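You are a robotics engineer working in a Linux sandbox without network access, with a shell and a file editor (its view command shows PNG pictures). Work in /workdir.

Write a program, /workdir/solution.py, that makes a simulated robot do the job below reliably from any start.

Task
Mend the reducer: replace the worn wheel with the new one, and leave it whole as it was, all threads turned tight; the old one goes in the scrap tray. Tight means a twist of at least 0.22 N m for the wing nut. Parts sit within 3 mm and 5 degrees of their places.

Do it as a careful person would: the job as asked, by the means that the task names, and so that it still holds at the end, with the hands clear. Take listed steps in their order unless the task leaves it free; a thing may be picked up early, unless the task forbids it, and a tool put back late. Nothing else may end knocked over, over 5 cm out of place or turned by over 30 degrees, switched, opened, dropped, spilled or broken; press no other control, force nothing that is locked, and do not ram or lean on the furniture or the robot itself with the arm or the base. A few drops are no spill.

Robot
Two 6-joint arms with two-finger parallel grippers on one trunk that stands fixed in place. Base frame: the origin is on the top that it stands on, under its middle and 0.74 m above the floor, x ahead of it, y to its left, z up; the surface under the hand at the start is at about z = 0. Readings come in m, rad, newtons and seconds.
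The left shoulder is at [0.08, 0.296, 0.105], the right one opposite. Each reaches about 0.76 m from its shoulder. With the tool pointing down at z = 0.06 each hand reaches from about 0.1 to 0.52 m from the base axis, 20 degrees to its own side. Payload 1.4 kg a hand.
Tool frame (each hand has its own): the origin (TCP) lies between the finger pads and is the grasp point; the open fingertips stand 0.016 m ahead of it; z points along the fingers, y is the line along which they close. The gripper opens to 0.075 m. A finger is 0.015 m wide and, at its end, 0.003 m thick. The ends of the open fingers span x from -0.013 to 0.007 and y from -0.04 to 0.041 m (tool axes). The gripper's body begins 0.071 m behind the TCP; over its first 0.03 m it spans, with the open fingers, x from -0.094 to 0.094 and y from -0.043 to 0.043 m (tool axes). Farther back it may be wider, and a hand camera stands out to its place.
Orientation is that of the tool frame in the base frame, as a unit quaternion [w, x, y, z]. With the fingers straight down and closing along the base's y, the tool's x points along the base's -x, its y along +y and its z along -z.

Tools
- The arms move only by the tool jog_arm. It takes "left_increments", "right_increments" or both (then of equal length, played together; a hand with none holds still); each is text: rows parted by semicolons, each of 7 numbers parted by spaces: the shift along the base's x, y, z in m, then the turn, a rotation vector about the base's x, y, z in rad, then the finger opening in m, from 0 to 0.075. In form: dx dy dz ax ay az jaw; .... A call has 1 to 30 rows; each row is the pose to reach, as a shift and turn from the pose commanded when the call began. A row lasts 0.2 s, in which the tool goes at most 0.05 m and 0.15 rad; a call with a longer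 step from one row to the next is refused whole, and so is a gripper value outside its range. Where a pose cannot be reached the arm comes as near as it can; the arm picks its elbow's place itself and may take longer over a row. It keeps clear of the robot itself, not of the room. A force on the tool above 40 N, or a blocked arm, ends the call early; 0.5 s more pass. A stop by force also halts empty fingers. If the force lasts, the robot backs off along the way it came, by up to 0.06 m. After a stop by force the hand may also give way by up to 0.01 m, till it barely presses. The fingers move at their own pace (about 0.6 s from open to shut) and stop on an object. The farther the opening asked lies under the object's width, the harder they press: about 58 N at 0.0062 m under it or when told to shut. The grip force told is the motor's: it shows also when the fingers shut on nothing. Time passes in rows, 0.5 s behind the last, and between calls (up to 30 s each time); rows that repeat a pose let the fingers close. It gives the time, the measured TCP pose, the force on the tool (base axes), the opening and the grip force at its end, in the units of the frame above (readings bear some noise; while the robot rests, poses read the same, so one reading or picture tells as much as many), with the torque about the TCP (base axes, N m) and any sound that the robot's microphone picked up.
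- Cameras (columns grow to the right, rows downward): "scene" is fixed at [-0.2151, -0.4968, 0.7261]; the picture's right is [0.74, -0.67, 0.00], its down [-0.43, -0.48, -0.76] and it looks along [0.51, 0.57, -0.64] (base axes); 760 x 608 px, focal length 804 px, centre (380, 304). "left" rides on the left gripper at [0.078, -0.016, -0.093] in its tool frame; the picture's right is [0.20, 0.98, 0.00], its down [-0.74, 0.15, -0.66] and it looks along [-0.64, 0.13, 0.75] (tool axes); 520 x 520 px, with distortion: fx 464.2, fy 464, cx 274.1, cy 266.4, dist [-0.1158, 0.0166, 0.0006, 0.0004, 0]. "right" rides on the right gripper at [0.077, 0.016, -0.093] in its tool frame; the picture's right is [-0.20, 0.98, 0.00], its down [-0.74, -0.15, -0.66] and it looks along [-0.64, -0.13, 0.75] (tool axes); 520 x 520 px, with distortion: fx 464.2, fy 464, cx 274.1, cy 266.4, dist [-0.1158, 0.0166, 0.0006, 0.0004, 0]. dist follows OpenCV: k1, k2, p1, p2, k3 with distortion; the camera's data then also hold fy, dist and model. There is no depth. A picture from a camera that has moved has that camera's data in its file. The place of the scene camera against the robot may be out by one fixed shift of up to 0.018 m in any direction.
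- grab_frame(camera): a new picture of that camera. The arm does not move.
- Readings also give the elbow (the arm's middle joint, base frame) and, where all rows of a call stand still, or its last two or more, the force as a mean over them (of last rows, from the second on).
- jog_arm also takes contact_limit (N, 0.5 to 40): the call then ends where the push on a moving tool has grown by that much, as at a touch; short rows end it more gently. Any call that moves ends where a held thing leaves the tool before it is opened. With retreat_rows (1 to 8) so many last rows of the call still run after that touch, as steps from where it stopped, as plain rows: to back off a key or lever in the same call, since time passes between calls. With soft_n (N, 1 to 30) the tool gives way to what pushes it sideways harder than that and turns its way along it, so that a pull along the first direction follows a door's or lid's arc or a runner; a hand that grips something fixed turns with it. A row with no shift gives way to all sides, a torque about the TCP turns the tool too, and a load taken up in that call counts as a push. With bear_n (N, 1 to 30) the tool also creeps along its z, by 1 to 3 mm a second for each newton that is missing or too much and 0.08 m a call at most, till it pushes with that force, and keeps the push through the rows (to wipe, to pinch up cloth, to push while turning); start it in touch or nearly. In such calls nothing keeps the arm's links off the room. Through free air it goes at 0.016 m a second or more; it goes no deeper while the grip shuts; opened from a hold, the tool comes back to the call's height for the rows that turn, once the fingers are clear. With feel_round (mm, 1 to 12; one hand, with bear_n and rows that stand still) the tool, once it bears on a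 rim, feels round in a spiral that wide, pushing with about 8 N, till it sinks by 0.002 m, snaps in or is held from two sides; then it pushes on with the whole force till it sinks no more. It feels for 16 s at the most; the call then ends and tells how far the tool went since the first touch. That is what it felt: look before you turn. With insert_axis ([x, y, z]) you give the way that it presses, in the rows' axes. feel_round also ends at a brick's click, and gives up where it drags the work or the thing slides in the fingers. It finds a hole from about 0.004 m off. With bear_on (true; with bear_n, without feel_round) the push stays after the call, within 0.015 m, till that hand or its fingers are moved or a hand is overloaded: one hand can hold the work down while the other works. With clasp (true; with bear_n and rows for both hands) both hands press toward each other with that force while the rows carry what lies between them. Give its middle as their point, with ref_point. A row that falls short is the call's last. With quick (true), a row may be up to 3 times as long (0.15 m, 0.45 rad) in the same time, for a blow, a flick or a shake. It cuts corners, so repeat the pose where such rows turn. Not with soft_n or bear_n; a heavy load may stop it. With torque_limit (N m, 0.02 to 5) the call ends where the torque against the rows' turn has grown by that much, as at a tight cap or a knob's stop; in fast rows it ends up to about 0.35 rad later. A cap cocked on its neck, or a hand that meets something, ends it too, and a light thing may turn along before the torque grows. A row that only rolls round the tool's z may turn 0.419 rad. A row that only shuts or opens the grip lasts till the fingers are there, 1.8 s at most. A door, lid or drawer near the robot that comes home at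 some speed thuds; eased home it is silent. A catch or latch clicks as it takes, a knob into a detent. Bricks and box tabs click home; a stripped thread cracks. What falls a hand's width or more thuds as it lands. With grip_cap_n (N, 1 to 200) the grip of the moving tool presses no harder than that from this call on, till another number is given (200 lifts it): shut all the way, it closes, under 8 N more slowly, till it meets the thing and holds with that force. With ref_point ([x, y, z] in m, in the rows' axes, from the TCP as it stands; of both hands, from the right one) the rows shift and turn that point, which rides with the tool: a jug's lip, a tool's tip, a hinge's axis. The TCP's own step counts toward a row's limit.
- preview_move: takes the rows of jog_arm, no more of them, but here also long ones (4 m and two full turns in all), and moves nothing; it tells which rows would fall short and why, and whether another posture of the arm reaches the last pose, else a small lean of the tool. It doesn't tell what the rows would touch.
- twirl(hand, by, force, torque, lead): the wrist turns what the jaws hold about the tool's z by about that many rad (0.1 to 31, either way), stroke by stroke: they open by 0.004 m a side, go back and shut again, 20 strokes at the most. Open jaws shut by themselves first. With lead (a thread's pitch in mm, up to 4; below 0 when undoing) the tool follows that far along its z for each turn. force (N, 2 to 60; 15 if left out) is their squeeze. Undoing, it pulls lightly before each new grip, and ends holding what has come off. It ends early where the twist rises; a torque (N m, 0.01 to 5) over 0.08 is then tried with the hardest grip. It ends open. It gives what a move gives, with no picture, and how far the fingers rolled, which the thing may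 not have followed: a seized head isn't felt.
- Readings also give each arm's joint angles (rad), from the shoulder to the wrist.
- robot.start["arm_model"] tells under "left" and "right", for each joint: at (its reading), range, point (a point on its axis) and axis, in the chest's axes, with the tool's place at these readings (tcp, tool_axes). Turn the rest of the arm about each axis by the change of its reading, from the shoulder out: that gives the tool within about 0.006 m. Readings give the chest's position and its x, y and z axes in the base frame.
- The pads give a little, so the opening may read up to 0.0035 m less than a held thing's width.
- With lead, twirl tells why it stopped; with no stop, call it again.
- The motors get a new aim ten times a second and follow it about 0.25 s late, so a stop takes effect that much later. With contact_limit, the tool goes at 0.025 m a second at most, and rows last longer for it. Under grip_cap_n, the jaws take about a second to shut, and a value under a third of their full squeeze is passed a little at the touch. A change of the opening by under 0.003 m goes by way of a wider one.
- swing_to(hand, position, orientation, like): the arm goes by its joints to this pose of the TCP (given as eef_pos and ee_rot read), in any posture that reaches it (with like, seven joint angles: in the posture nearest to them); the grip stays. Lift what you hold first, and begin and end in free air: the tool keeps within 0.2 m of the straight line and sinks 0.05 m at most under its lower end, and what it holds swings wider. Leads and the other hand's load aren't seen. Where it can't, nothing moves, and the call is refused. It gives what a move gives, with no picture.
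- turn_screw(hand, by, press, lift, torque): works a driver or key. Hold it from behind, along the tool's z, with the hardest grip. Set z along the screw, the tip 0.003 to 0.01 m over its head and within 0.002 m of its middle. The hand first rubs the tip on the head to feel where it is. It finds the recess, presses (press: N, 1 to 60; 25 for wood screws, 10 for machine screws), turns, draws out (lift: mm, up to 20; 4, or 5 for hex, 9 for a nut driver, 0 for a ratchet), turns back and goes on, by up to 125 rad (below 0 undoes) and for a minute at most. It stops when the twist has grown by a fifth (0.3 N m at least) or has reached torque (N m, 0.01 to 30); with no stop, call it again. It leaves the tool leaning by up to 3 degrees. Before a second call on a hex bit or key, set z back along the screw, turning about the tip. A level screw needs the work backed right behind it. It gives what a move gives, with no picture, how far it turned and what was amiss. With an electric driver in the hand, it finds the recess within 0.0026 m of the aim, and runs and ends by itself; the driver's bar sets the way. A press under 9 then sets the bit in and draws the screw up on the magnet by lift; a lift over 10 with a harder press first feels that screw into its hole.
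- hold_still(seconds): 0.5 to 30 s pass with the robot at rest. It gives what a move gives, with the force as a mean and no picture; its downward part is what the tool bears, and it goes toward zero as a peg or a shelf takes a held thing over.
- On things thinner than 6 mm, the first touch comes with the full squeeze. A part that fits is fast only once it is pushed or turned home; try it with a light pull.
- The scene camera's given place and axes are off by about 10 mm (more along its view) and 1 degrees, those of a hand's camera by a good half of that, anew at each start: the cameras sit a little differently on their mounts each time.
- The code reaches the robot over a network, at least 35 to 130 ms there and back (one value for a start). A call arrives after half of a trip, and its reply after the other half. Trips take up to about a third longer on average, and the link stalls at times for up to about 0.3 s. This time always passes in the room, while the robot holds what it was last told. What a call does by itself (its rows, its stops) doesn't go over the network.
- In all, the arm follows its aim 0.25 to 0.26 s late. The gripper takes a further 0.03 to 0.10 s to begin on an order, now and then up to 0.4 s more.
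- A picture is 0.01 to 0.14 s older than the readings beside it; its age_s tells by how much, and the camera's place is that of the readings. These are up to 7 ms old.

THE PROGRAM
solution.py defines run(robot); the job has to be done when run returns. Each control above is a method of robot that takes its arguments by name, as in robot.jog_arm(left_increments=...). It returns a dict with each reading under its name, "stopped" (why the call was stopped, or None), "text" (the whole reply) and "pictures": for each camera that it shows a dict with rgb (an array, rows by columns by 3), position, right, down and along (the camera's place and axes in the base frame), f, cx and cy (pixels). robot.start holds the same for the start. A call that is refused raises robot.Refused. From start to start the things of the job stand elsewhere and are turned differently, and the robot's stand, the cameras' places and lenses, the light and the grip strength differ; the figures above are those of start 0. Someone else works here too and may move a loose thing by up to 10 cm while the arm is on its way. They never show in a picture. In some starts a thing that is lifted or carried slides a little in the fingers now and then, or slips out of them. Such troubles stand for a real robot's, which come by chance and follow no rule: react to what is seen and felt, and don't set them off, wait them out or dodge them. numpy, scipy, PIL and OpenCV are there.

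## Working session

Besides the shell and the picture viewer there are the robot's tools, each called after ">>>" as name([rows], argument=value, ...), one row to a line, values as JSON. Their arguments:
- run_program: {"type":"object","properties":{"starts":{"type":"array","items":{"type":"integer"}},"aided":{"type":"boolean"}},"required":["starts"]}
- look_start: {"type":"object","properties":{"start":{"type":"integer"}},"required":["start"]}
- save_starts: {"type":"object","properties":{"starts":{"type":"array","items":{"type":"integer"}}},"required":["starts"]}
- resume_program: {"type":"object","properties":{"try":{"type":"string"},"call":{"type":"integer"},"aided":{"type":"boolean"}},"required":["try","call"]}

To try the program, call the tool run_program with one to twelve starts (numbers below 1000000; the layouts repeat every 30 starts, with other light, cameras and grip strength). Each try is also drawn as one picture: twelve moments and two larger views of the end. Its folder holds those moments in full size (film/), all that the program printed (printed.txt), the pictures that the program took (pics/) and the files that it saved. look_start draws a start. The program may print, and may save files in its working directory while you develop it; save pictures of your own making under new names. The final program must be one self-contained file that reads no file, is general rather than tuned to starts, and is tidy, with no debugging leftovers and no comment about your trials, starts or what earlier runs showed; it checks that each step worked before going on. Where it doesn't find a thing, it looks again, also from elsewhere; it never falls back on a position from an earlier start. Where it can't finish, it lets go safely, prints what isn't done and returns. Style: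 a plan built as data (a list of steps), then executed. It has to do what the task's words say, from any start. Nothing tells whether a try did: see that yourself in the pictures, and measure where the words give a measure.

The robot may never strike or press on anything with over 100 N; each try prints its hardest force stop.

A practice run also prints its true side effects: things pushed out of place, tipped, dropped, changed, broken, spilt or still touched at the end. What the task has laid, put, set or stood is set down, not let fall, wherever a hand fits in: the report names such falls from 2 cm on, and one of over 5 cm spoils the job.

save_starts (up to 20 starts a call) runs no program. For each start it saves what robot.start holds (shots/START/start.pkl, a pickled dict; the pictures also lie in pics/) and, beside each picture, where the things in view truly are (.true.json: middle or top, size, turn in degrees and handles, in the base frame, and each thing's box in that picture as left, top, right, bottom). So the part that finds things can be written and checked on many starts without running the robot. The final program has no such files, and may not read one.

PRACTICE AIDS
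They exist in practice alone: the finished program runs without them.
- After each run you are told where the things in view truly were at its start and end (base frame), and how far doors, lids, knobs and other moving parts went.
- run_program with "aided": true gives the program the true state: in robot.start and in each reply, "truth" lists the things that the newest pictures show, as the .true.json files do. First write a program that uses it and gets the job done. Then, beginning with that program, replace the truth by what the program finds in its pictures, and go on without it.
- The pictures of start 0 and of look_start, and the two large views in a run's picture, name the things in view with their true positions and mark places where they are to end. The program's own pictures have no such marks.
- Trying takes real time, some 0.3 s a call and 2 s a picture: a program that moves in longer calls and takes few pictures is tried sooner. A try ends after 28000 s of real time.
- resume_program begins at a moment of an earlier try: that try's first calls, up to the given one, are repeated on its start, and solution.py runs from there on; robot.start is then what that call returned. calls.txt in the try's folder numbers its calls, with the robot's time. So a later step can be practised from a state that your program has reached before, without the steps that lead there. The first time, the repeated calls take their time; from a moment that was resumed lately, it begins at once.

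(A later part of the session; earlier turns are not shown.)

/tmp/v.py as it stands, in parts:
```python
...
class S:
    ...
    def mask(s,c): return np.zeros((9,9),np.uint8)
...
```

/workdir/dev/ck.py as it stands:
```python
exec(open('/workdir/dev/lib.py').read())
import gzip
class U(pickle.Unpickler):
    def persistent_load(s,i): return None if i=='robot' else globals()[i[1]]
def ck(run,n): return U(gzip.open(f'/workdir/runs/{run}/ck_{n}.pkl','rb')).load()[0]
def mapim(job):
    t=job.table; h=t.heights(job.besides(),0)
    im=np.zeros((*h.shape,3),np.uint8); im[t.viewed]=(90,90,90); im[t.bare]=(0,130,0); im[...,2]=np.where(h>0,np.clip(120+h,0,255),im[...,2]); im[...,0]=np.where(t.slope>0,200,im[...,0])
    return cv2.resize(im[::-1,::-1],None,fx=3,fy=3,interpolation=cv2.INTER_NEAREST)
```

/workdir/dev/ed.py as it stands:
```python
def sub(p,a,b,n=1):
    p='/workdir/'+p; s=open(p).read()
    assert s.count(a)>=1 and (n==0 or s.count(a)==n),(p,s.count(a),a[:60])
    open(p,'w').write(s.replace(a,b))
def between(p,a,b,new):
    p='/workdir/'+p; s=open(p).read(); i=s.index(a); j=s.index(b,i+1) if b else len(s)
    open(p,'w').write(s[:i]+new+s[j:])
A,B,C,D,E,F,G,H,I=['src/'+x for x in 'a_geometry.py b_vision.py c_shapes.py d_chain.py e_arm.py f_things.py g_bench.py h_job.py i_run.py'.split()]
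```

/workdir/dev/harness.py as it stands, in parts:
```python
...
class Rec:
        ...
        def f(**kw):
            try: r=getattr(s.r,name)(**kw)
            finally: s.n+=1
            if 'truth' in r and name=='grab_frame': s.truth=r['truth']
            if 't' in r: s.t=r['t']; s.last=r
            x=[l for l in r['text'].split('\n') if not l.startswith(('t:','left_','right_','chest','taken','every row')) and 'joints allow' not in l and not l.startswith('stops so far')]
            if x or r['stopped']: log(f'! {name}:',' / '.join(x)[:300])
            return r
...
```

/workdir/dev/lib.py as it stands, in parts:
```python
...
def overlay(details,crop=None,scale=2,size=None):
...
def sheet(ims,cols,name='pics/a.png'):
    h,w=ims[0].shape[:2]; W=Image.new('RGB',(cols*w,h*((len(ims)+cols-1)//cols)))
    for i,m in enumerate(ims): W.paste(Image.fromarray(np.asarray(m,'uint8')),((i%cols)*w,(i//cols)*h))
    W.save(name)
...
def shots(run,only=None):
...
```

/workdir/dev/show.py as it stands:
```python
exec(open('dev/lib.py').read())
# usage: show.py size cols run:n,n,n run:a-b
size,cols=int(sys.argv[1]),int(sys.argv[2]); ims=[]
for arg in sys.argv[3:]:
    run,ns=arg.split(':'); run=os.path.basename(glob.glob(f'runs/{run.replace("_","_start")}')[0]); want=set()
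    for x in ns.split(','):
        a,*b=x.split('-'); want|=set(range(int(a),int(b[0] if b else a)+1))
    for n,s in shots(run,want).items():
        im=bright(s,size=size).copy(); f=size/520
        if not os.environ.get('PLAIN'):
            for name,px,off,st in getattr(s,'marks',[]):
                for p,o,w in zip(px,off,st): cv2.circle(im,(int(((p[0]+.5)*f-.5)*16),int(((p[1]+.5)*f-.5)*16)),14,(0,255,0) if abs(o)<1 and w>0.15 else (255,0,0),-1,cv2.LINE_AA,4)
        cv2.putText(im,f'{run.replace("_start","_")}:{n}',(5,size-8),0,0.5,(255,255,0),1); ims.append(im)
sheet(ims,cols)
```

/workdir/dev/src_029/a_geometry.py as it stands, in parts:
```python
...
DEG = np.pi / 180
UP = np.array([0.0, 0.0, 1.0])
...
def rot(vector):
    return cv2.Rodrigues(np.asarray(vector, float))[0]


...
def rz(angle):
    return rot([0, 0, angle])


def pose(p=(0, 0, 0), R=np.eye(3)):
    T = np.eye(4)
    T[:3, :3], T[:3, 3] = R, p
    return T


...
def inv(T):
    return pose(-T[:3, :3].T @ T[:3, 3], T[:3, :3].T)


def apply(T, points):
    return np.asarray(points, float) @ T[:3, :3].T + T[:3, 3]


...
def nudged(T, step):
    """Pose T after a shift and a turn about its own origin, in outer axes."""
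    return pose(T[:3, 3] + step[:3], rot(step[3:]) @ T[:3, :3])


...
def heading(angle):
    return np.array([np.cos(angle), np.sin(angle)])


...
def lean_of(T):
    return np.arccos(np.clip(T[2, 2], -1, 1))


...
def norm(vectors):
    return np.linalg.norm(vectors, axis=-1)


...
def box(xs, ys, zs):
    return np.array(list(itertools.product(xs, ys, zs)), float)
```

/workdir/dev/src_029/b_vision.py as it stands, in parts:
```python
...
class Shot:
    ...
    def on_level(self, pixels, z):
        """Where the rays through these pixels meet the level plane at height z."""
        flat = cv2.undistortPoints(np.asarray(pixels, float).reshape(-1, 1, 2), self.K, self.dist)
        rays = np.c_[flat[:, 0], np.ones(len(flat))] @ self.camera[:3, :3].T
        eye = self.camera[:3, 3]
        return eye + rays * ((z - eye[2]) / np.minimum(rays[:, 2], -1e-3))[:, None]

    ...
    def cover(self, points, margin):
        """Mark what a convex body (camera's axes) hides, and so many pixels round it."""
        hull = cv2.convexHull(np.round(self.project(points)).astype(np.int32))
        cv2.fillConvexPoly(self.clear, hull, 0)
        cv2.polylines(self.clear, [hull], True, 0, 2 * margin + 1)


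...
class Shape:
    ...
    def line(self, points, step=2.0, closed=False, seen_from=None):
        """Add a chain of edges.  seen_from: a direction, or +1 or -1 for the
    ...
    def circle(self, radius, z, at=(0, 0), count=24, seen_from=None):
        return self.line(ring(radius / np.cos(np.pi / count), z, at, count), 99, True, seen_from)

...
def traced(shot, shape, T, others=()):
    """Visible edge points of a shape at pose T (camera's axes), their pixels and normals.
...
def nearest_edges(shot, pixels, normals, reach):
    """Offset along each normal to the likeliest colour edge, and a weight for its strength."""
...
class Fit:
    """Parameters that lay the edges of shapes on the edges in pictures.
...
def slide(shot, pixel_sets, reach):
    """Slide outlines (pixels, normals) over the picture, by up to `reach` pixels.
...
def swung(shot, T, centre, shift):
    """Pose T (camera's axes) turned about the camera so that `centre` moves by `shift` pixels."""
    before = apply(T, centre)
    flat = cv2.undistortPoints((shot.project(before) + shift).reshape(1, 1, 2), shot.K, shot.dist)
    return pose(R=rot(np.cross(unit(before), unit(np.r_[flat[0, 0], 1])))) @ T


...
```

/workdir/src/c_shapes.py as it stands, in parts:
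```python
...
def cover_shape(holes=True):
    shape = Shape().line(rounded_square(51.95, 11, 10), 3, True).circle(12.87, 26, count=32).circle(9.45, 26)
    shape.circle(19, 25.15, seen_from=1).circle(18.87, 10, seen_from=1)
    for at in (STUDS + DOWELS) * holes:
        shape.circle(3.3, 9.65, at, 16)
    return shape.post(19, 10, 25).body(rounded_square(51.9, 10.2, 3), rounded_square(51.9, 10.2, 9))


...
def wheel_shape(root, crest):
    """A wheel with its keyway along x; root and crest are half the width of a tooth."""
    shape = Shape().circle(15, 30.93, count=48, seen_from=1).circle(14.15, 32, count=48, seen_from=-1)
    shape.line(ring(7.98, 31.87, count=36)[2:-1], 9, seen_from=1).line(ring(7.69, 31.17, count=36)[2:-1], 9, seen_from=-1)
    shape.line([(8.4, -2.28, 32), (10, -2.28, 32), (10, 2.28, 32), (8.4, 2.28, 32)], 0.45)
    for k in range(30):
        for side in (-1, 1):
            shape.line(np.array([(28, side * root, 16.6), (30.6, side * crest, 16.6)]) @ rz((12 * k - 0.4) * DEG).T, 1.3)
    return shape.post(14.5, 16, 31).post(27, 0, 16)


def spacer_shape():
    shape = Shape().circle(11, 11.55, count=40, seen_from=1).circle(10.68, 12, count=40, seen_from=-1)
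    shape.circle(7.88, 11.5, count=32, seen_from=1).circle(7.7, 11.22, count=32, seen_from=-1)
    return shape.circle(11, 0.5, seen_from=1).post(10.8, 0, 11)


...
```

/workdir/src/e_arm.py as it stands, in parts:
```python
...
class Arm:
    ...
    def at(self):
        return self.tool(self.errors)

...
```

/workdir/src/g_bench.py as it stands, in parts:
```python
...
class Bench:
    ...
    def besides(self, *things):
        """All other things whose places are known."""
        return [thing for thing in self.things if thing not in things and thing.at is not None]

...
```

>>> run_program(starts=[150,151,152,157,158,159,160,162,163,165,166,183], aided=true)

```text
start 150: the program ran to its end; ended at 398 s after 274 calls; force stops 0; side effects: none; picture: runs/031_start150/film.png
truly, at the start (base frame, m): keyed shaft middle [0.22, 0.15, 0.047], turned -180.0 degrees; new wheel middle [0.069, 0.161, 0.016], turned 97.0 degrees; side cover middle [0.22, 0.15, 0.061], turned -90.0 degrees; wing nut middle [0.18, 0.19, 0.069], turned -90.0 degrees; wing nut middle [0.26, 0.11, 0.069], turned -90.0 degrees; scrap tray top [0.194, -0.069, 0.004], turned 83.0 degrees; leaflet middle [0.49, 0.27, 0.133], turned -88.0 degrees; reducer housing middle [0.227, 0.14, 0.036], turned -90.0 degrees; scrap tray middle [0.194, -0.069, 0.018], turned 83.0 degrees
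truly, at the end (base frame, m): keyed shaft middle [0.22, 0.15, 0.047], turned -180.0 degrees; new wheel middle [0.09, 0.137, 0.016], turned 59.0 degrees; steel spacer middle [0.338, 0.237, 0.006], turned -121.0 degrees; side cover middle [0.259, 0.198, 0.098], turned -74.0 degrees; wing nut middle [0.265, 0.274, 0.011], turned 169.0 degrees; wing nut middle [0.111, 0.069, 0.011], turned -81.0 degrees; worn wheel middle [0.262, 0.192, 0.068], turned 84.0 degrees; scrap tray top [0.194, -0.069, 0.004], turned 83.0 degrees; reducer housing middle [0.227, 0.141, 0.036], turned -90.0 degrees; leaflet middle [0.49, 0.27, 0.133], turned -88.0 degrees; scrap tray middle [0.194, -0.069, 0.018], turned 83.0 degrees
end: call 190, 300 s (real 663)
worn wheel d 30 rel [42.4 33.5 68. ] tilt 180 call 217
new wheel d 44 rel [-129.6  -22.5   16. ] tilt 180 call 242
cover d 37 rel [39.4 38.5 98. ] tilt 1 call 268

start 151: the program ran to its end; ended at 456 s after 313 calls; force stops 0; side effects: none; picture: runs/031_start151/film.png
truly, at the start (base frame, m): keyed shaft middle [0.22, 0.05, 0.047], turned -180.0 degrees; new wheel middle [0.057, -0.101, 0.016], turned -148.0 degrees; side cover middle [0.22, 0.05, 0.061], turned -90.0 degrees; wing nut middle [0.18, 0.09, 0.069], turned -90.0 degrees; wing nut middle [0.26, 0.01, 0.069], turned -90.0 degrees; scrap tray top [0.203, -0.211, 0.004], turned -95.0 degrees; leaflet middle [0.518, 0.091, 0.133], turned -95.0 degrees; scrap tray middle [0.203, -0.211, 0.018], turned -95.0 degrees; reducer housing middle [0.227, 0.04, 0.036], turned -90.0 degrees
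truly, at the end (base frame, m): keyed shaft middle [0.222, 0.049, 0.048], turned -180.0 degrees; new wheel middle [0.206, 0.018, 0.085], turned 179.0 degrees; steel spacer middle [0.109, -0.001, 0.006], turned -110.0 degrees; side cover middle [0.267, 0.124, 0.044], turned -103.0 degrees; wing nut middle [0.218, 0.175, 0.011], turned 170.0 degrees; wing nut middle [0.095, 0.08, 0.011], turned 100.0 degrees; worn wheel middle [0.194, 0.068, 0.075], turned 159.0 degrees; scrap tray top [0.203, -0.211, 0.004], turned -95.0 degrees; reducer housing middle [0.227, 0.041, 0.036], turned -90.0 degrees; scrap tray middle [0.203, -0.211, 0.018], turned -95.0 degrees; leaflet middle [0.518, 0.091, 0.133], turned -95.0 degrees
end: call 222, 352 s (real 798)
worn wheel d 62 rel [-38.5  16.7  75. ] tilt 34 call 251
new wheel d 19 rel [-25.5 -33.3  85. ] tilt 45 call 277
cover d 60 rel [34.5 72.7 44. ] tilt 46 call 307

start 152: the program ran to its end; ended at 445 s after 296 calls; force stops 0; side effects: wg worn was dropped, not set down; picture: runs/031_start152/film.png
truly, at the start (base frame, m): keyed shaft middle [0.22, 0.15, 0.047], turned -180.0 degrees; new wheel middle [0.108, -0.02, 0.016], turned -165.0 degrees; side cover middle [0.22, 0.15, 0.061], turned -90.0 degrees; wing nut middle [0.18, 0.19, 0.069], turned -90.0 degrees; wing nut middle [0.26, 0.11, 0.069], turned -90.0 degrees; scrap tray top [0.281, -0.206, 0.004], turned -91.0 degrees; scrap tray middle [0.281, -0.206, 0.018], turned -91.0 degrees; reducer housing middle [0.227, 0.14, 0.036], turned -90.0 degrees; leaflet middle [0.432, 0.109, 0.133], turned -91.0 degrees
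truly, at the end (base frame, m): keyed shaft middle [0.22, 0.15, 0.047], turned -179.0 degrees; new wheel middle [0.209, 0.107, 0.071], turned 178.0 degrees; steel spacer middle [0.211, -0.013, 0.006], turned -110.0 degrees; side cover middle [0.263, 0.285, 0.017], turned -100.0 degrees; wing nut middle [0.259, 0.284, 0.013], turned 168.0 degrees; wing nut middle [0.103, 0.088, 0.011], turned -70.0 degrees; worn wheel middle [0.18, 0.08, 0.031], turned -17.0 degrees; scrap tray top [0.281, -0.206, 0.004], turned -91.0 degrees; scrap tray middle [0.281, -0.206, 0.018], turned -91.0 degrees; reducer housing middle [0.227, 0.141, 0.036], turned -90.0 degrees; leaflet middle [0.432, 0.109, 0.133], turned -91.0 degrees
end: call 212, 344 s (real 776)
worn wheel d 40 rel [-36.2 -72.2  31. ] tilt 90 call 240
new wheel d 37 rel [-11.2 -44.2  71. ] tilt 5 call 265
cover d 106 rel [ 42.8 133.8  17. ] tilt 7 call 290

start 157: the program ran to its end; ended at 468 s after 322 calls; force stops 0; side effects: wg worn was dropped, not set down; picture: runs/031_start157/film.png
truly, at the start (base frame, m): keyed shaft middle [0.22, 0.15, 0.047], turned -180.0 degrees; new wheel middle [0.085, 0.09, 0.016], turned 47.0 degrees; side cover middle [0.22, 0.15, 0.061], turned -90.0 degrees; wing nut middle [0.18, 0.19, 0.069], turned -90.0 degrees; wing nut middle [0.26, 0.11, 0.069], turned -90.0 degrees; scrap tray top [0.203, -0.103, 0.004], turned -73.0 degrees; leaflet middle [0.473, 0.246, 0.133], turned -104.0 degrees; reducer housing middle [0.227, 0.14, 0.036], turned -90.0 degrees; scrap tray middle [0.203, -0.103, 0.018], turned -73.0 degrees
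truly, at the end (base frame, m): keyed shaft middle [0.222, 0.151, 0.048], turned 180.0 degrees; new wheel middle [0.196, 0.131, 0.085], turned 149.0 degrees; steel spacer middle [0.156, 0.022, 0.006], turned -120.0 degrees; side cover middle [0.301, 0.22, 0.037], turned -38.0 degrees; wing nut middle [0.245, 0.286, 0.007], turned -118.0 degrees; wing nut middle [0.266, 0.356, 0.011], turned 11.0 degrees; worn wheel middle [0.21, 0.37, 0.031], turned -49.0 degrees; scrap tray top [0.203, -0.103, 0.004], turned -73.0 degrees; reducer housing middle [0.227, 0.141, 0.036], turned -90.0 degrees; leaflet middle [0.475, 0.246, 0.133], turned -104.0 degrees; scrap tray middle [0.203, -0.103, 0.018], turned -73.0 degrees
end: call 227, 356 s (real 735)
worn wheel d 50 rel [ -1.4 222.3  31. ] tilt 90 call 256
new wheel d 20 rel [-15.4 -16.7  85. ] tilt 44 call 280
cover d 102 rel [89.6 72.3 37. ] tilt 35 call 316

start 158: the program ran to its end; ended at 462 s after 317 calls; force stops 0; side effects: none; picture: runs/031_start158/film.png
truly, at the start (base frame, m): keyed shaft middle [0.22, -0.15, 0.047], turned -180.0 degrees; new wheel middle [0.318, -0.002, 0.016], turned -90.0 degrees; side cover middle [0.22, -0.15, 0.061], turned -90.0 degrees; wing nut middle [0.18, -0.11, 0.069], turned -90.0 degrees; wing nut middle [0.26, -0.19, 0.069], turned -90.0 degrees; reducer housing middle [0.227, -0.16, 0.036], turned -90.0 degrees; leaflet middle [0.544, -0.083, 0.133], turned -93.0 degrees; scrap tray middle [0.189, -0.511, 0.018], turned -103.0 degrees
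truly, at the end (base frame, m): keyed shaft middle [0.217, -0.149, 0.048], turned 178.0 degrees; new wheel middle [0.277, -0.067, 0.034], turned -138.0 degrees; steel spacer middle [0.353, -0.271, 0.006], turned -130.0 degrees; side cover middle [0.185, -0.069, 0.044], turned -78.0 degrees; wing nut middle [0.101, -0.094, 0.011], turned 82.0 degrees; wing nut middle [0.269, -0.297, 0.011], turned 11.0 degrees; worn wheel middle [0.239, -0.152, 0.068], turned -112.0 degrees; scrap tray top [0.189, -0.511, 0.004], turned -103.0 degrees; reducer housing middle [0.227, -0.159, 0.036], turned -90.0 degrees; leaflet middle [0.544, -0.083, 0.133], turned -93.0 degrees
end: call 203, 334 s (real 707)
worn wheel d 27 rel [22.5  4.1 68. ] tilt 86 call 257
new wheel d 82 rel [59.5 89.1 34. ] tilt 48 call 282
cover d 31 rel [-32.5  87.1  44. ] tilt 47 call 311

start 159: the program ran to its end; ended at 414 s after 281 calls; force stops 0; side effects: wg worn was dropped, not set down; picture: runs/031_start159/film.png
truly, at the start (base frame, m): keyed shaft middle [0.22, 0.15, 0.047], turned -180.0 degrees; new wheel middle [0.098, 0.16, 0.016], turned 131.0 degrees; side cover middle [0.22, 0.15, 0.061], turned -90.0 degrees; wing nut middle [0.18, 0.19, 0.069], turned -90.0 degrees; wing nut middle [0.26, 0.11, 0.069], turned -90.0 degrees; scrap tray top [0.177, -0.079, 0.004], turned 141.0 degrees; leaflet middle [0.503, 0.209, 0.133], turned -104.0 degrees; reducer housing middle [0.227, 0.14, 0.036], turned -90.0 degrees; scrap tray middle [0.177, -0.079, 0.018], turned 141.0 degrees
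truly, at the end (base frame, m): keyed shaft middle [0.22, 0.15, 0.047], turned 180.0 degrees; new wheel middle [0.098, 0.16, 0.016], turned 131.0 degrees; steel spacer middle [0.106, 0.057, 0.006], turned -120.0 degrees; side cover middle [0.292, 0.193, 0.044], turned -75.0 degrees; wing nut middle [0.25, 0.298, 0.007], turned -175.0 degrees; wing nut middle [0.33, 0.258, 0.011], turned -9.0 degrees; worn wheel middle [0.229, 0.275, 0.016], turned -142.0 degrees; scrap tray top [0.177, -0.079, 0.004], turned 141.0 degrees; reducer housing middle [0.227, 0.141, 0.036], turned -90.0 degrees; leaflet middle [0.503, 0.209, 0.133], turned -104.0 degrees; scrap tray middle [0.177, -0.079, 0.018], turned 141.0 degrees
end: call 197, 316 s (real 702)
worn wheel d 69 rel [ -9.1 129.7  16. ] tilt 180 call 224
new wheel d 34 rel [-140.1   14.7   16. ] tilt 0 call 251
cover d 39 rel [53.9 47.7 44. ] tilt 47 call 275

start 160: the program ran to its end; ended at 428 s after 292 calls; force stops 0; side effects: none; picture: runs/031_start160/film.png
truly, at the start (base frame, m): keyed shaft middle [0.22, 0.15, 0.047], turned -180.0 degrees; new wheel middle [0.199, 0.012, 0.016], turned 126.0 degrees; side cover middle [0.22, 0.15, 0.061], turned -90.0 degrees; wing nut middle [0.18, 0.19, 0.069], turned -90.0 degrees; wing nut middle [0.26, 0.11, 0.069], turned -90.0 degrees; scrap tray middle [0.336, -0.199, 0.018], turned -123.0 degrees; reducer housing middle [0.227, 0.14, 0.036], turned -90.0 degrees; leaflet middle [0.465, 0.17, 0.133], turned -100.0 degrees
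truly, at the end (base frame, m): keyed shaft middle [0.22, 0.15, 0.047], turned -180.0 degrees; new wheel middle [0.219, 0.092, 0.069], turned 156.0 degrees; steel spacer middle [0.121, 0.031, 0.006], turned -130.0 degrees; side cover middle [0.303, 0.236, 0.035], turned -65.0 degrees; wing nut middle [0.256, 0.275, 0.011], turned 163.0 degrees; wing nut middle [0.103, 0.099, 0.011], turned -80.0 degrees; worn wheel middle [0.357, 0.171, 0.031], turned 79.0 degrees; scrap tray top [0.336, -0.199, 0.004], turned -123.0 degrees; reducer housing middle [0.227, 0.141, 0.036], turned -90.0 degrees; leaflet middle [0.472, 0.169, 0.133], turned -99.0 degrees; scrap tray middle [0.336, -0.199, 0.018], turned -123.0 degrees
end: call 209, 334 s (real 737)
worn wheel d 65 rel [136.   24.1  31. ] tilt 90 call 236
new wheel d 39 rel [ -2.  -54.9  69. ] tilt 2 call 262
cover d 95 rel [82.  89.1 35. ] tilt 31 call 286

start 162: the program ran to its end; ended at 463 s after 307 calls; force stops 0; side effects: none; picture: runs/031_start162/film.png
truly, at the start (base frame, m): keyed shaft middle [0.22, 0.15, 0.047], turned -180.0 degrees; new wheel middle [0.256, -0.017, 0.016], turned -101.0 degrees; side cover middle [0.22, 0.15, 0.061], turned -90.0 degrees; wing nut middle [0.18, 0.19, 0.069], turned -90.0 degrees; wing nut middle [0.26, 0.11, 0.069], turned -90.0 degrees; scrap tray top [0.226, -0.175, 0.004], turned -95.0 degrees; leaflet middle [0.432, 0.176, 0.133], turned -89.0 degrees; reducer housing middle [0.227, 0.14, 0.036], turned -90.0 degrees; scrap tray middle [0.226, -0.175, 0.018], turned -95.0 degrees
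truly, at the end (base frame, m): keyed shaft middle [0.218, 0.152, 0.048], turned -180.0 degrees; new wheel middle [0.162, -0.015, 0.016], turned -146.0 degrees; steel spacer middle [0.113, 0.092, 0.006], turned -113.0 degrees; side cover middle [0.286, 0.199, 0.047], turned -71.0 degrees; wing nut middle [0.166, 0.256, 0.006], turned -38.0 degrees; wing nut middle [0.07, 0.07, 0.007], turned 64.0 degrees; worn wheel middle [0.231, 0.135, 0.067], turned -145.0 degrees; scrap tray top [0.226, -0.175, 0.004], turned -95.0 degrees; reducer housing middle [0.227, 0.141, 0.036], turned -90.0 degrees; leaflet middle [0.432, 0.176, 0.133], turned -89.0 degrees; scrap tray middle [0.226, -0.175, 0.018], turned -95.0 degrees
end: call 219, 356 s (real 742)
worn wheel d 26 rel [26.  -4.6 68. ] tilt 86 call 248
new wheel d 14 rel [ -44.  -154.6   16. ] tilt 0 call 273
cover d 55 rel [80.  59.4 47. ] tilt 53 call 301

start 163: the program ran to its end; ended at 503 s after 320 calls; force stops 0; side effects: wg worn was dropped, not set down; picture: runs/031_start163/film.png
truly, at the start (base frame, m): keyed shaft middle [0.22, 0.05, 0.047], turned -180.0 degrees; new wheel middle [0.256, -0.101, 0.016], turned 32.0 degrees; side cover middle [0.22, 0.05, 0.061], turned -90.0 degrees; wing nut middle [0.18, 0.09, 0.069], turned -90.0 degrees; wing nut middle [0.26, 0.01, 0.069], turned -90.0 degrees; scrap tray top [0.309, -0.249, 0.004], turned -89.0 degrees; scrap tray middle [0.309, -0.249, 0.018], turned -89.0 degrees; leaflet middle [0.473, 0.137, 0.133], turned -81.0 degrees; reducer housing middle [0.227, 0.04, 0.036], turned -90.0 degrees
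truly, at the end (base frame, m): keyed shaft middle [0.221, 0.051, 0.047], turned 179.0 degrees; new wheel middle [0.189, 0.032, 0.07], turned 154.0 degrees; steel spacer middle [0.292, 0.224, 0.006], turned -89.0 degrees; side cover middle [0.302, 0.079, 0.043], turned -94.0 degrees; wing nut middle [0.229, 0.175, 0.011], turned 160.0 degrees; wing nut middle [0.097, 0.092, 0.011], turned 101.0 degrees; worn wheel middle [0.363, 0.064, 0.022], turned -25.0 degrees; scrap tray top [0.309, -0.249, 0.004], turned -89.0 degrees; reducer housing middle [0.227, 0.04, 0.036], turned -90.0 degrees; leaflet middle [0.477, 0.138, 0.133], turned -81.0 degrees; scrap tray middle [0.309, -0.249, 0.018], turned -89.0 degrees
end: call 214, 363 s (real 790)
worn wheel d 64 rel [144.5  17.3  22. ] tilt 140 call 241
new wheel d 31 rel [-29.5 -13.7  70. ] tilt 10 call 287
cover d 18 rel [83.5 32.3 43. ] tilt 44 call 314

start 165: the program ran to its end; ended at 444 s after 304 calls; force stops 0; side effects: none; picture: runs/031_start165/film.png
truly, at the start (base frame, m): keyed shaft middle [0.22, 0.15, 0.047], turned -180.0 degrees; new wheel middle [0.344, 0.152, 0.016], turned 9.0 degrees; side cover middle [0.22, 0.15, 0.061], turned -90.0 degrees; wing nut middle [0.18, 0.19, 0.069], turned -90.0 degrees; wing nut middle [0.26, 0.11, 0.069], turned -90.0 degrees; scrap tray top [0.174, -0.099, 0.004], turned 100.0 degrees; leaflet middle [0.539, 0.143, 0.133], turned -88.0 degrees; reducer housing middle [0.227, 0.14, 0.036], turned -90.0 degrees; scrap tray middle [0.174, -0.099, 0.018], turned 100.0 degrees
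truly, at the end (base frame, m): keyed shaft middle [0.218, 0.152, 0.048], turned 179.0 degrees; new wheel middle [0.325, 0.109, 0.016], turned -86.0 degrees; steel spacer middle [0.35, 0.251, 0.006], turned -60.0 degrees; side cover middle [0.272, 0.218, 0.05], turned -64.0 degrees; wing nut middle [0.265, 0.275, 0.011], turned 180.0 degrees; wing nut middle [0.104, 0.079, 0.011], turned -60.0 degrees; worn wheel middle [0.235, 0.139, 0.067], turned -135.0 degrees; scrap tray top [0.174, -0.099, 0.004], turned 100.0 degrees; reducer housing middle [0.227, 0.141, 0.036], turned -90.0 degrees; leaflet middle [0.539, 0.143, 0.133], turned -88.0 degrees; scrap tray middle [0.174, -0.099, 0.018], turned 100.0 degrees
end: call 217, 341 s (real 769)
worn wheel d 15 rel [ 32.3 -20.7  72. ] tilt 102 call 245
new wheel d 52 rel [118.3 -41.7  16. ] tilt 180 call 273
cover d 33 rel [65.3 67.3 50. ] tilt 39 call 298

start 166: the program ran to its end; ended at 451 s after 300 calls; force stops 0; side effects: none; picture: runs/031_start166/film.png
truly, at the start (base frame, m): keyed shaft middle [0.22, 0.15, 0.047], turned -180.0 degrees; new wheel middle [0.282, 0.0, 0.016], turned 49.0 degrees; side cover middle [0.22, 0.15, 0.061], turned -90.0 degrees; wing nut middle [0.18, 0.19, 0.069], turned -90.0 degrees; wing nut middle [0.26, 0.11, 0.069], turned -90.0 degrees; scrap tray top [0.311, -0.201, 0.004], turned -91.0 degrees; scrap tray middle [0.311, -0.201, 0.018], turned -91.0 degrees; leaflet middle [0.491, 0.252, 0.133], turned -74.0 degrees; reducer housing middle [0.227, 0.14, 0.036], turned -90.0 degrees
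truly, at the end (base frame, m): keyed shaft middle [0.22, 0.15, 0.047], turned 180.0 degrees; new wheel middle [0.267, -0.017, 0.022], turned -170.0 degrees; steel spacer middle [0.11, 0.092, 0.006], turned -110.0 degrees; side cover middle [0.25, 0.233, 0.041], turned -90.0 degrees; wing nut middle [0.289, 0.278, 0.011], turned 175.0 degrees; worn wheel middle [0.33, 0.187, 0.016], turned 8.0 degrees; scrap tray top [0.311, -0.201, 0.004], turned -91.0 degrees; reducer housing middle [0.227, 0.141, 0.036], turned -90.0 degrees; scrap tray middle [0.311, -0.201, 0.018], turned -91.0 degrees; leaflet middle [0.491, 0.252, 0.133], turned -74.0 degrees
end: call 218, 348 s (real 762)
worn wheel d 77 rel [129.3  36.   16. ] tilt 180 call 246
new wheel d 55 rel [  57.3 -175.    22. ] tilt 139 call 270
cover d 19 rel [49.3 82.  41. ] tilt 42 call 294

start 183: the program ran to its end; ended at 517 s after 355 calls; force stops 0; side effects: none; picture: runs/031_start183/film.png
truly, at the start (base frame, m): keyed shaft middle [0.17, 0.15, 0.047], turned -180.0 degrees; new wheel middle [0.247, 0.01, 0.016], turned 159.0 degrees; side cover middle [0.17, 0.15, 0.061], turned -90.0 degrees; wing nut middle [0.13, 0.19, 0.069], turned -90.0 degrees; wing nut middle [0.21, 0.11, 0.069], turned -90.0 degrees; scrap tray top [0.225, -0.121, 0.004], turned -98.0 degrees; reducer housing middle [0.177, 0.14, 0.036], turned -90.0 degrees; leaflet middle [0.456, 0.088, 0.133], turned -87.0 degrees; scrap tray middle [0.225, -0.121, 0.018], turned -98.0 degrees
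truly, at the end (base frame, m): keyed shaft middle [0.199, 0.134, 0.047], turned -180.0 degrees; new wheel middle [0.249, -0.015, 0.022], turned -169.0 degrees; steel spacer middle [0.304, 0.154, 0.006], turned -111.0 degrees; side cover middle [0.303, 0.21, 0.026], turned -81.0 degrees; wing nut middle [0.288, 0.273, 0.007], turned 90.0 degrees; wing nut middle [0.278, 0.332, 0.011], turned -171.0 degrees; worn wheel middle [0.161, -0.01, 0.022], turned 145.0 degrees; reducer housing middle [0.206, 0.125, 0.036], turned -90.0 degrees; leaflet middle [0.458, 0.087, 0.133], turned -87.0 degrees; scrap tray middle [0.225, -0.121, 0.018], turned -98.0 degrees
end: call 261, 406 s (real 955)
worn wheel d 71 rel [ -25.6 -148.9   22. ] tilt 139 call 288
new wheel d 79 rel [  54.4 -157.9   22. ] tilt 139 call 314
cover d 90 rel [116.4  71.1  26. ] tilt 19 call 349
```

```bash
cd /workdir; PLAIN=1 python3 dev/show.py 400 4 031_150:219,244 031_152:242 031_157:258 031_158:259,284 031_159:226 031_160:238 031_163:243 031_165:247 031_166:272 031_183:316
```

```text
(no output)
```

View /workdir/pics/a.png

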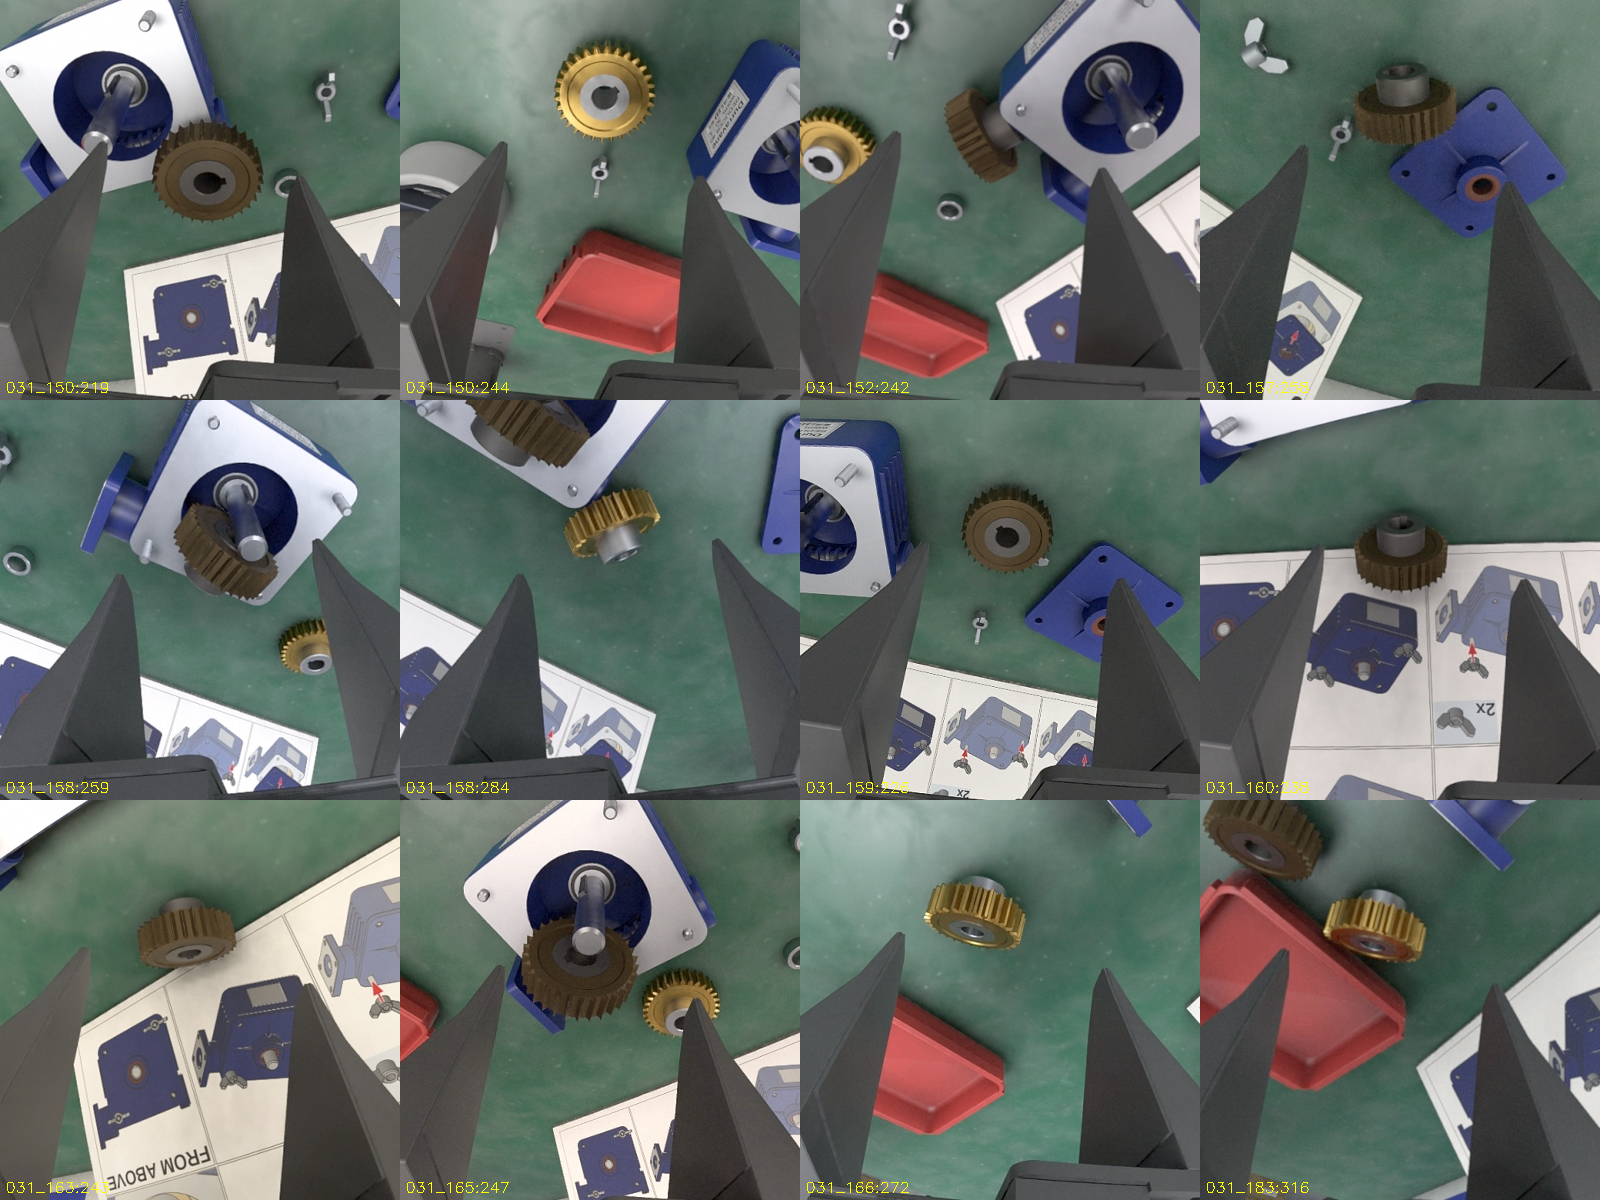

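```bash
cd /workdir && cat > /tmp/e.py <<'E'
exec(open('dev/ed.py').read())
sub(C,'''def spacer_shape():''','''def fallen_wheel_shape(root, crest):
    """A wheel with the edges of its side and its underside too."""
    shape = wheel_shape(root, crest).circle(15, 0, count=48).circle(7.8, 0, count=32).circle(15, 16.6, count=48)
    for k in range(30):
        R = rz((12 * k - 0.4) * DEG).T
        for side in (-1, 1):
            shape.line(np.array([(28, side * root, 0), (30.6, side * crest, 0)]) @ R, 1.3, seen_from=-UP)
            shape.line(box([30.6], [side * crest], (1, 16)) @ R, 5, seen_from=R[0])
    return shape


def spacer_shape():''')
sub(C,'''@ rz((12 * k - 0.4) * DEG).T, 1.3)
''','''@ R, 1.3, seen_from=UP)
''')
sub(C,'''    for k in range(30):
        for side in (-1, 1):
            shape.line(np.array([(28, side * root, 16.6)''','''    for k in range(30):
        R = rz((12 * k - 0.4) * DEG).T
        for side in (-1, 1):
            shape.line(np.array([(28, side * root, 16.6)''')
E
python3 /tmp/e.py; cat > dev/t_fall.py <<'E'
exec(open('/workdir/dev/ck.py').read())
import time,re
exec(open('/workdir/dev/fall.py').read())
TN={'cover':'side cover'}
cases=[]
for d in sorted(glob.glob('runs/031_*')):
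    for m in re.finditer(r'^([a-z ]+) d \d+ .* call (\d+)',open(d+'/printed.txt').read(),re.M): cases.append((d[5:],m[1],int(m[2])))
sel=eval(sys.argv[1]); ims=[]
for i in sel:
    run,name,n=cases[i]
    job=ck(run,max(k for k in (int(f.split('_')[-1][:-4]) for f in glob.glob(f'runs/{run}/ck_*')) if k<n))
    S=list(shots(run,{n+2,n+4,n+6}).values()); part=next(p for p in job.parts if p.name==name)
    shape=fallen_wheel_shape(1.16,.39) if name[0]=='w' else fallen_wheel_shape(1.89,.95) if name[0]=='n' else cover_shape()
    others=[t for t in job.besides(part) if t.name not in('worn wheel',)+(('new wheel',) if name=='cover' else ())]
    t0=time.time(); fits=any_pose(S,part,shape,others); fit=fits[0]
    t=next(t for s in S for t in s.truth if t['name']==TN.get(name,name)); sh=next((t for s in S for t in s.truth if t['name']=='keyed shaft'),None)
    off=np.r_[np.array(sh['centre'][:2])*1000-job.reducer.at[:2,3],0] if sh else 0
    c=apply(fit.at,[0,0,16 if 'wheel' in name else 13])
    alt=next((f for f in fits if norm(f.at[:3,2]-fit.at[:3,2])>0.3 or norm(f.at[:3,3]-fit.at[:3,3])>8),fit)
    print(i,run,name,'score %.2f n%d (alt %.2f) tilt %.0f true %d'%(fit.score,fit.count,alt.score,lean_of(fit.at)/DEG,t['tilt']),(c+off-np.array(t['centre'])*1000).round(),'%.0fs'%(time.time()-t0),flush=True)
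    s=S[0]; rows,px,nm=traced(s,shape,inv(s.camera)@fit.at)
    if len(px): ims.append(overlay([(s,rows,px,nm,*nearest_edges(s,px,nm,2))],size=330))
sheet(ims,4,sys.argv[2] if len(sys.argv)>2 else 'pics/a.png')
E
cat > dev/fall.py <<'E'
def attitudes(step, period, most=np.pi):
    """Turns that cover, `step` apart, all ways in which a thing may lie that leans by `most` at most."""
    for lean in np.linspace(0, most, round(most / step) + 1):
        for side in np.linspace(0, 2 * np.pi, round(2 * np.pi * np.sin(lean) / step) + 1, endpoint=False):
            for spin in np.linspace(0, period, max(1, round(period / step)), endpoint=False):
                yield rot(lean * np.r_[heading(side), 0]) @ rz(spin)


def jointly(shots, shape, T, others, spread, reaches):
    middle = pose(apply(T, shape.edges[:, :3].mean(0)))
    hiding = [[(o.shape, inv(s.camera) @ o.at) for o in others if norm(o.at[:2, 3] - T[:2, 3]) < 120] for s in shots]
    def placed(x):
        return middle @ nudged(np.eye(4), x) @ inv(middle) @ T
    fit = Fit(lambda x: [(s, shape, inv(s.camera) @ placed(x), h) for s, h in zip(shots, hiding)], np.multiply(spread, [1, 1, 1, DEG, DEG, DEG]), reaches)
    fit.at = placed(fit.x)
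    return fit


def any_pose(shots, part, shape, others):
    points = np.vstack(shape.bodies)
    middle = (points.min(0) + points.max(0)) / 2
    turns = list(attitudes(1.3 / np.sqrt(part.radius) + 0.03, part.period, 65 * DEG if part.name == 'cover' else np.pi))
    fits = []
    for shot in shots:
        clear = shot.clear.copy()
        for other in others:
            if other.colour == part.colour:
                for body in other.shape.bodies:
                    shot.cover(apply(inv(shot.camera) @ other.at, body), 12)
        density = cv2.GaussianBlur(np.float32(shot.mask(part.colour)), (0, 0), part.radius, borderType=cv2.BORDER_CONSTANT)
        shot.clear = clear
        peak = cv2.minMaxLoc(density)[3]
        guesses = []
        for R in turns:
            rest = -np.min((points - middle) @ R[2])
            for z in (rest, 72):
                guesses.append(inv(shot.camera) @ pose(shot.on_level(peak, z)[0], R) @ pose(-middle))
        for _, k, shift in slide(shot, [traced(shot, shape, G)[1:] for G in guesses], part.radius + 20)[:8]:
            T = shot.camera @ swung(shot, guesses[k], middle, shift)
            T = jointly([shot], shape, T, others, (10, 10, 10, 10, 10, 10), (8, 6, 4, 3, 2)).at
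            fits.append(jointly(shots, shape, T, others, (10, 10, 10, 10, 10, 10), (12, 8, 6, 4, 3, 2, 2)))
    return sorted(fits, key=lambda f: -(f.score - 0.25) * f.count)
E
(OMP_NUM_THREADS=1 python3 dev/t_fall.py "range(0,36,3)" pics/a.png > /tmp/o1 2>&1 &  OMP_NUM_THREADS=1 python3 dev/t_fall.py "range(1,36,3)" pics/b.png > /tmp/o2 2>&1; wait); cat /tmp/o1 /tmp/o2
```

```text
0 031_start150 worn wheel score 0.63 n816 (alt 0.34) tilt 180 true 180 [-1.  0. -1.] 3s
3 031_start151 worn wheel score 0.31 n766 (alt 0.41) tilt 122 true 34 [  4.  20. -13.] 3s
6 031_start152 worn wheel score 0.46 n624 (alt 0.43) tilt 89 true 90 [ 0. -0. -1.] 3s
9 031_start157 worn wheel score 0.46 n920 (alt 0.35) tilt 90 true 90 [ 1.  0. -2.] 2s
12 031_start158 worn wheel score 0.53 n756 (alt 0.38) tilt 87 true 86 [-2.  0. -2.] 2s
15 031_start159 worn wheel score 0.72 n828 (alt 0.32) tilt 179 true 180 [ 0.  1. -2.] 2s
18 031_start160 worn wheel score 0.34 n920 (alt 0.32) tilt 108 true 90 [ 6. -2. -2.] 2s
21 031_start162 worn wheel score 0.36 n424 (alt 0.38) tilt 126 true 86 [ 19. -45. -32.] 2s
24 031_start163 worn wheel score 0.61 n919 (alt 0.34) tilt 139 true 140 [-0. -0.  0.] 2s
27 031_start165 worn wheel score 0.57 n773 (alt 0.36) tilt 103 true 102 [ 1.  1. -1.] 3s
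30 031_start166 worn wheel score 0.68 n816 (alt 0.30) tilt 180 true 180 [ 0. -1. -1.] 3s
33 031_start183 worn wheel score 0.41 n925 (alt 0.33) tilt 138 true 139 [ 2. -1.  1.] 2s
1 031_start150 new wheel score 0.61 n822 (alt 0.51) tilt 178 true 180 [-0. -3. -1.] 2s
4 031_start151 new wheel score 0.53 n909 (alt 0.49) tilt 45 true 45 [ 3. -2. -0.] 3s
7 031_start152 new wheel score 0.61 n949 (alt 0.37) tilt 5 true 5 [ 0. -0.  0.] 3s
10 031_start157 new wheel score 0.59 n921 (alt 0.35) tilt 44 true 44 [1. 1. 1.] 3s
13 031_start158 new wheel score 0.57 n923 (alt 0.43) tilt 48 true 48 [ 1. -0.  1.] 2s
16 031_start159 new wheel score 0.62 n944 (alt 0.41) tilt 1 true 0 [ 1. -1. -0.] 2s
19 031_start160 new wheel score 0.62 n953 (alt 0.39) tilt 2 true 2 [-0.  0. -0.] 3s
22 031_start162 new wheel score 0.59 n932 (alt 0.36) tilt 0 true 0 [-5.  2.  1.] 2s
25 031_start163 new wheel score 0.56 n910 (alt 0.30) tilt 10 true 10 [2. 0. 1.] 3s
28 031_start165 new wheel score 0.60 n818 (alt 0.49) tilt 180 true 180 [-1.  2. -1.] 2s
31 031_start166 new wheel score 0.55 n925 (alt 0.49) tilt 139 true 139 [ 2. -0.  0.] 2s
34 031_start183 new wheel score 0.43 n925 (alt 0.46) tilt 136 true 139 [ 6.  1. -3.] 2s
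```

```bash
cd /workdir && time OMP_NUM_THREADS=1 python3 dev/t_fall.py "range(2,36,3)" pics/b.png
```

```text
2 031_start150 cover score 0.44 n427 (alt 0.31) tilt 42 true 1 [49. 71. -4.] 7s
5 031_start151 cover score 0.72 n768 (alt 0.31) tilt 46 true 46 [ 3. -1. -2.] 8s
8 031_start152 cover score 0.76 n810 (alt 0.31) tilt 7 true 7 [ 1. -1. -1.] 7s
11 031_start157 cover score 0.76 n756 (alt 0.48) tilt 35 true 35 [2. 1. 1.] 8s
14 031_start158 cover score 0.74 n764 (alt 0.36) tilt 47 true 47 [-0.  2.  0.] 8s
17 031_start159 cover score 0.41 n687 (alt 0.38) tilt 52 true 47 [-17.  -3.  22.] 8s
20 031_start160 cover score 0.64 n774 (alt 0.30) tilt 31 true 31 [ 1.  0. -2.] 8s
23 031_start162 cover score 0.66 n723 (alt 0.40) tilt 53 true 53 [-2. -0.  1.] 8s
26 031_start163 cover score 0.33 n727 (alt 0.27) tilt 41 true 44 [-4.  2.  4.] 8s
29 031_start165 cover score 0.75 n745 (alt 0.30) tilt 39 true 39 [-2.  2.  0.] 8s
32 031_start166 cover score 0.78 n766 (alt 0.30) tilt 42 true 42 [-0. -0. -0.] 8s
35 031_start183 cover score 0.72 n794 (alt 0.29) tilt 19 true 19 [-1.  2. -0.] 7s
real	1m32.796s
user	1m32.693s
sys	0m0.096s
```

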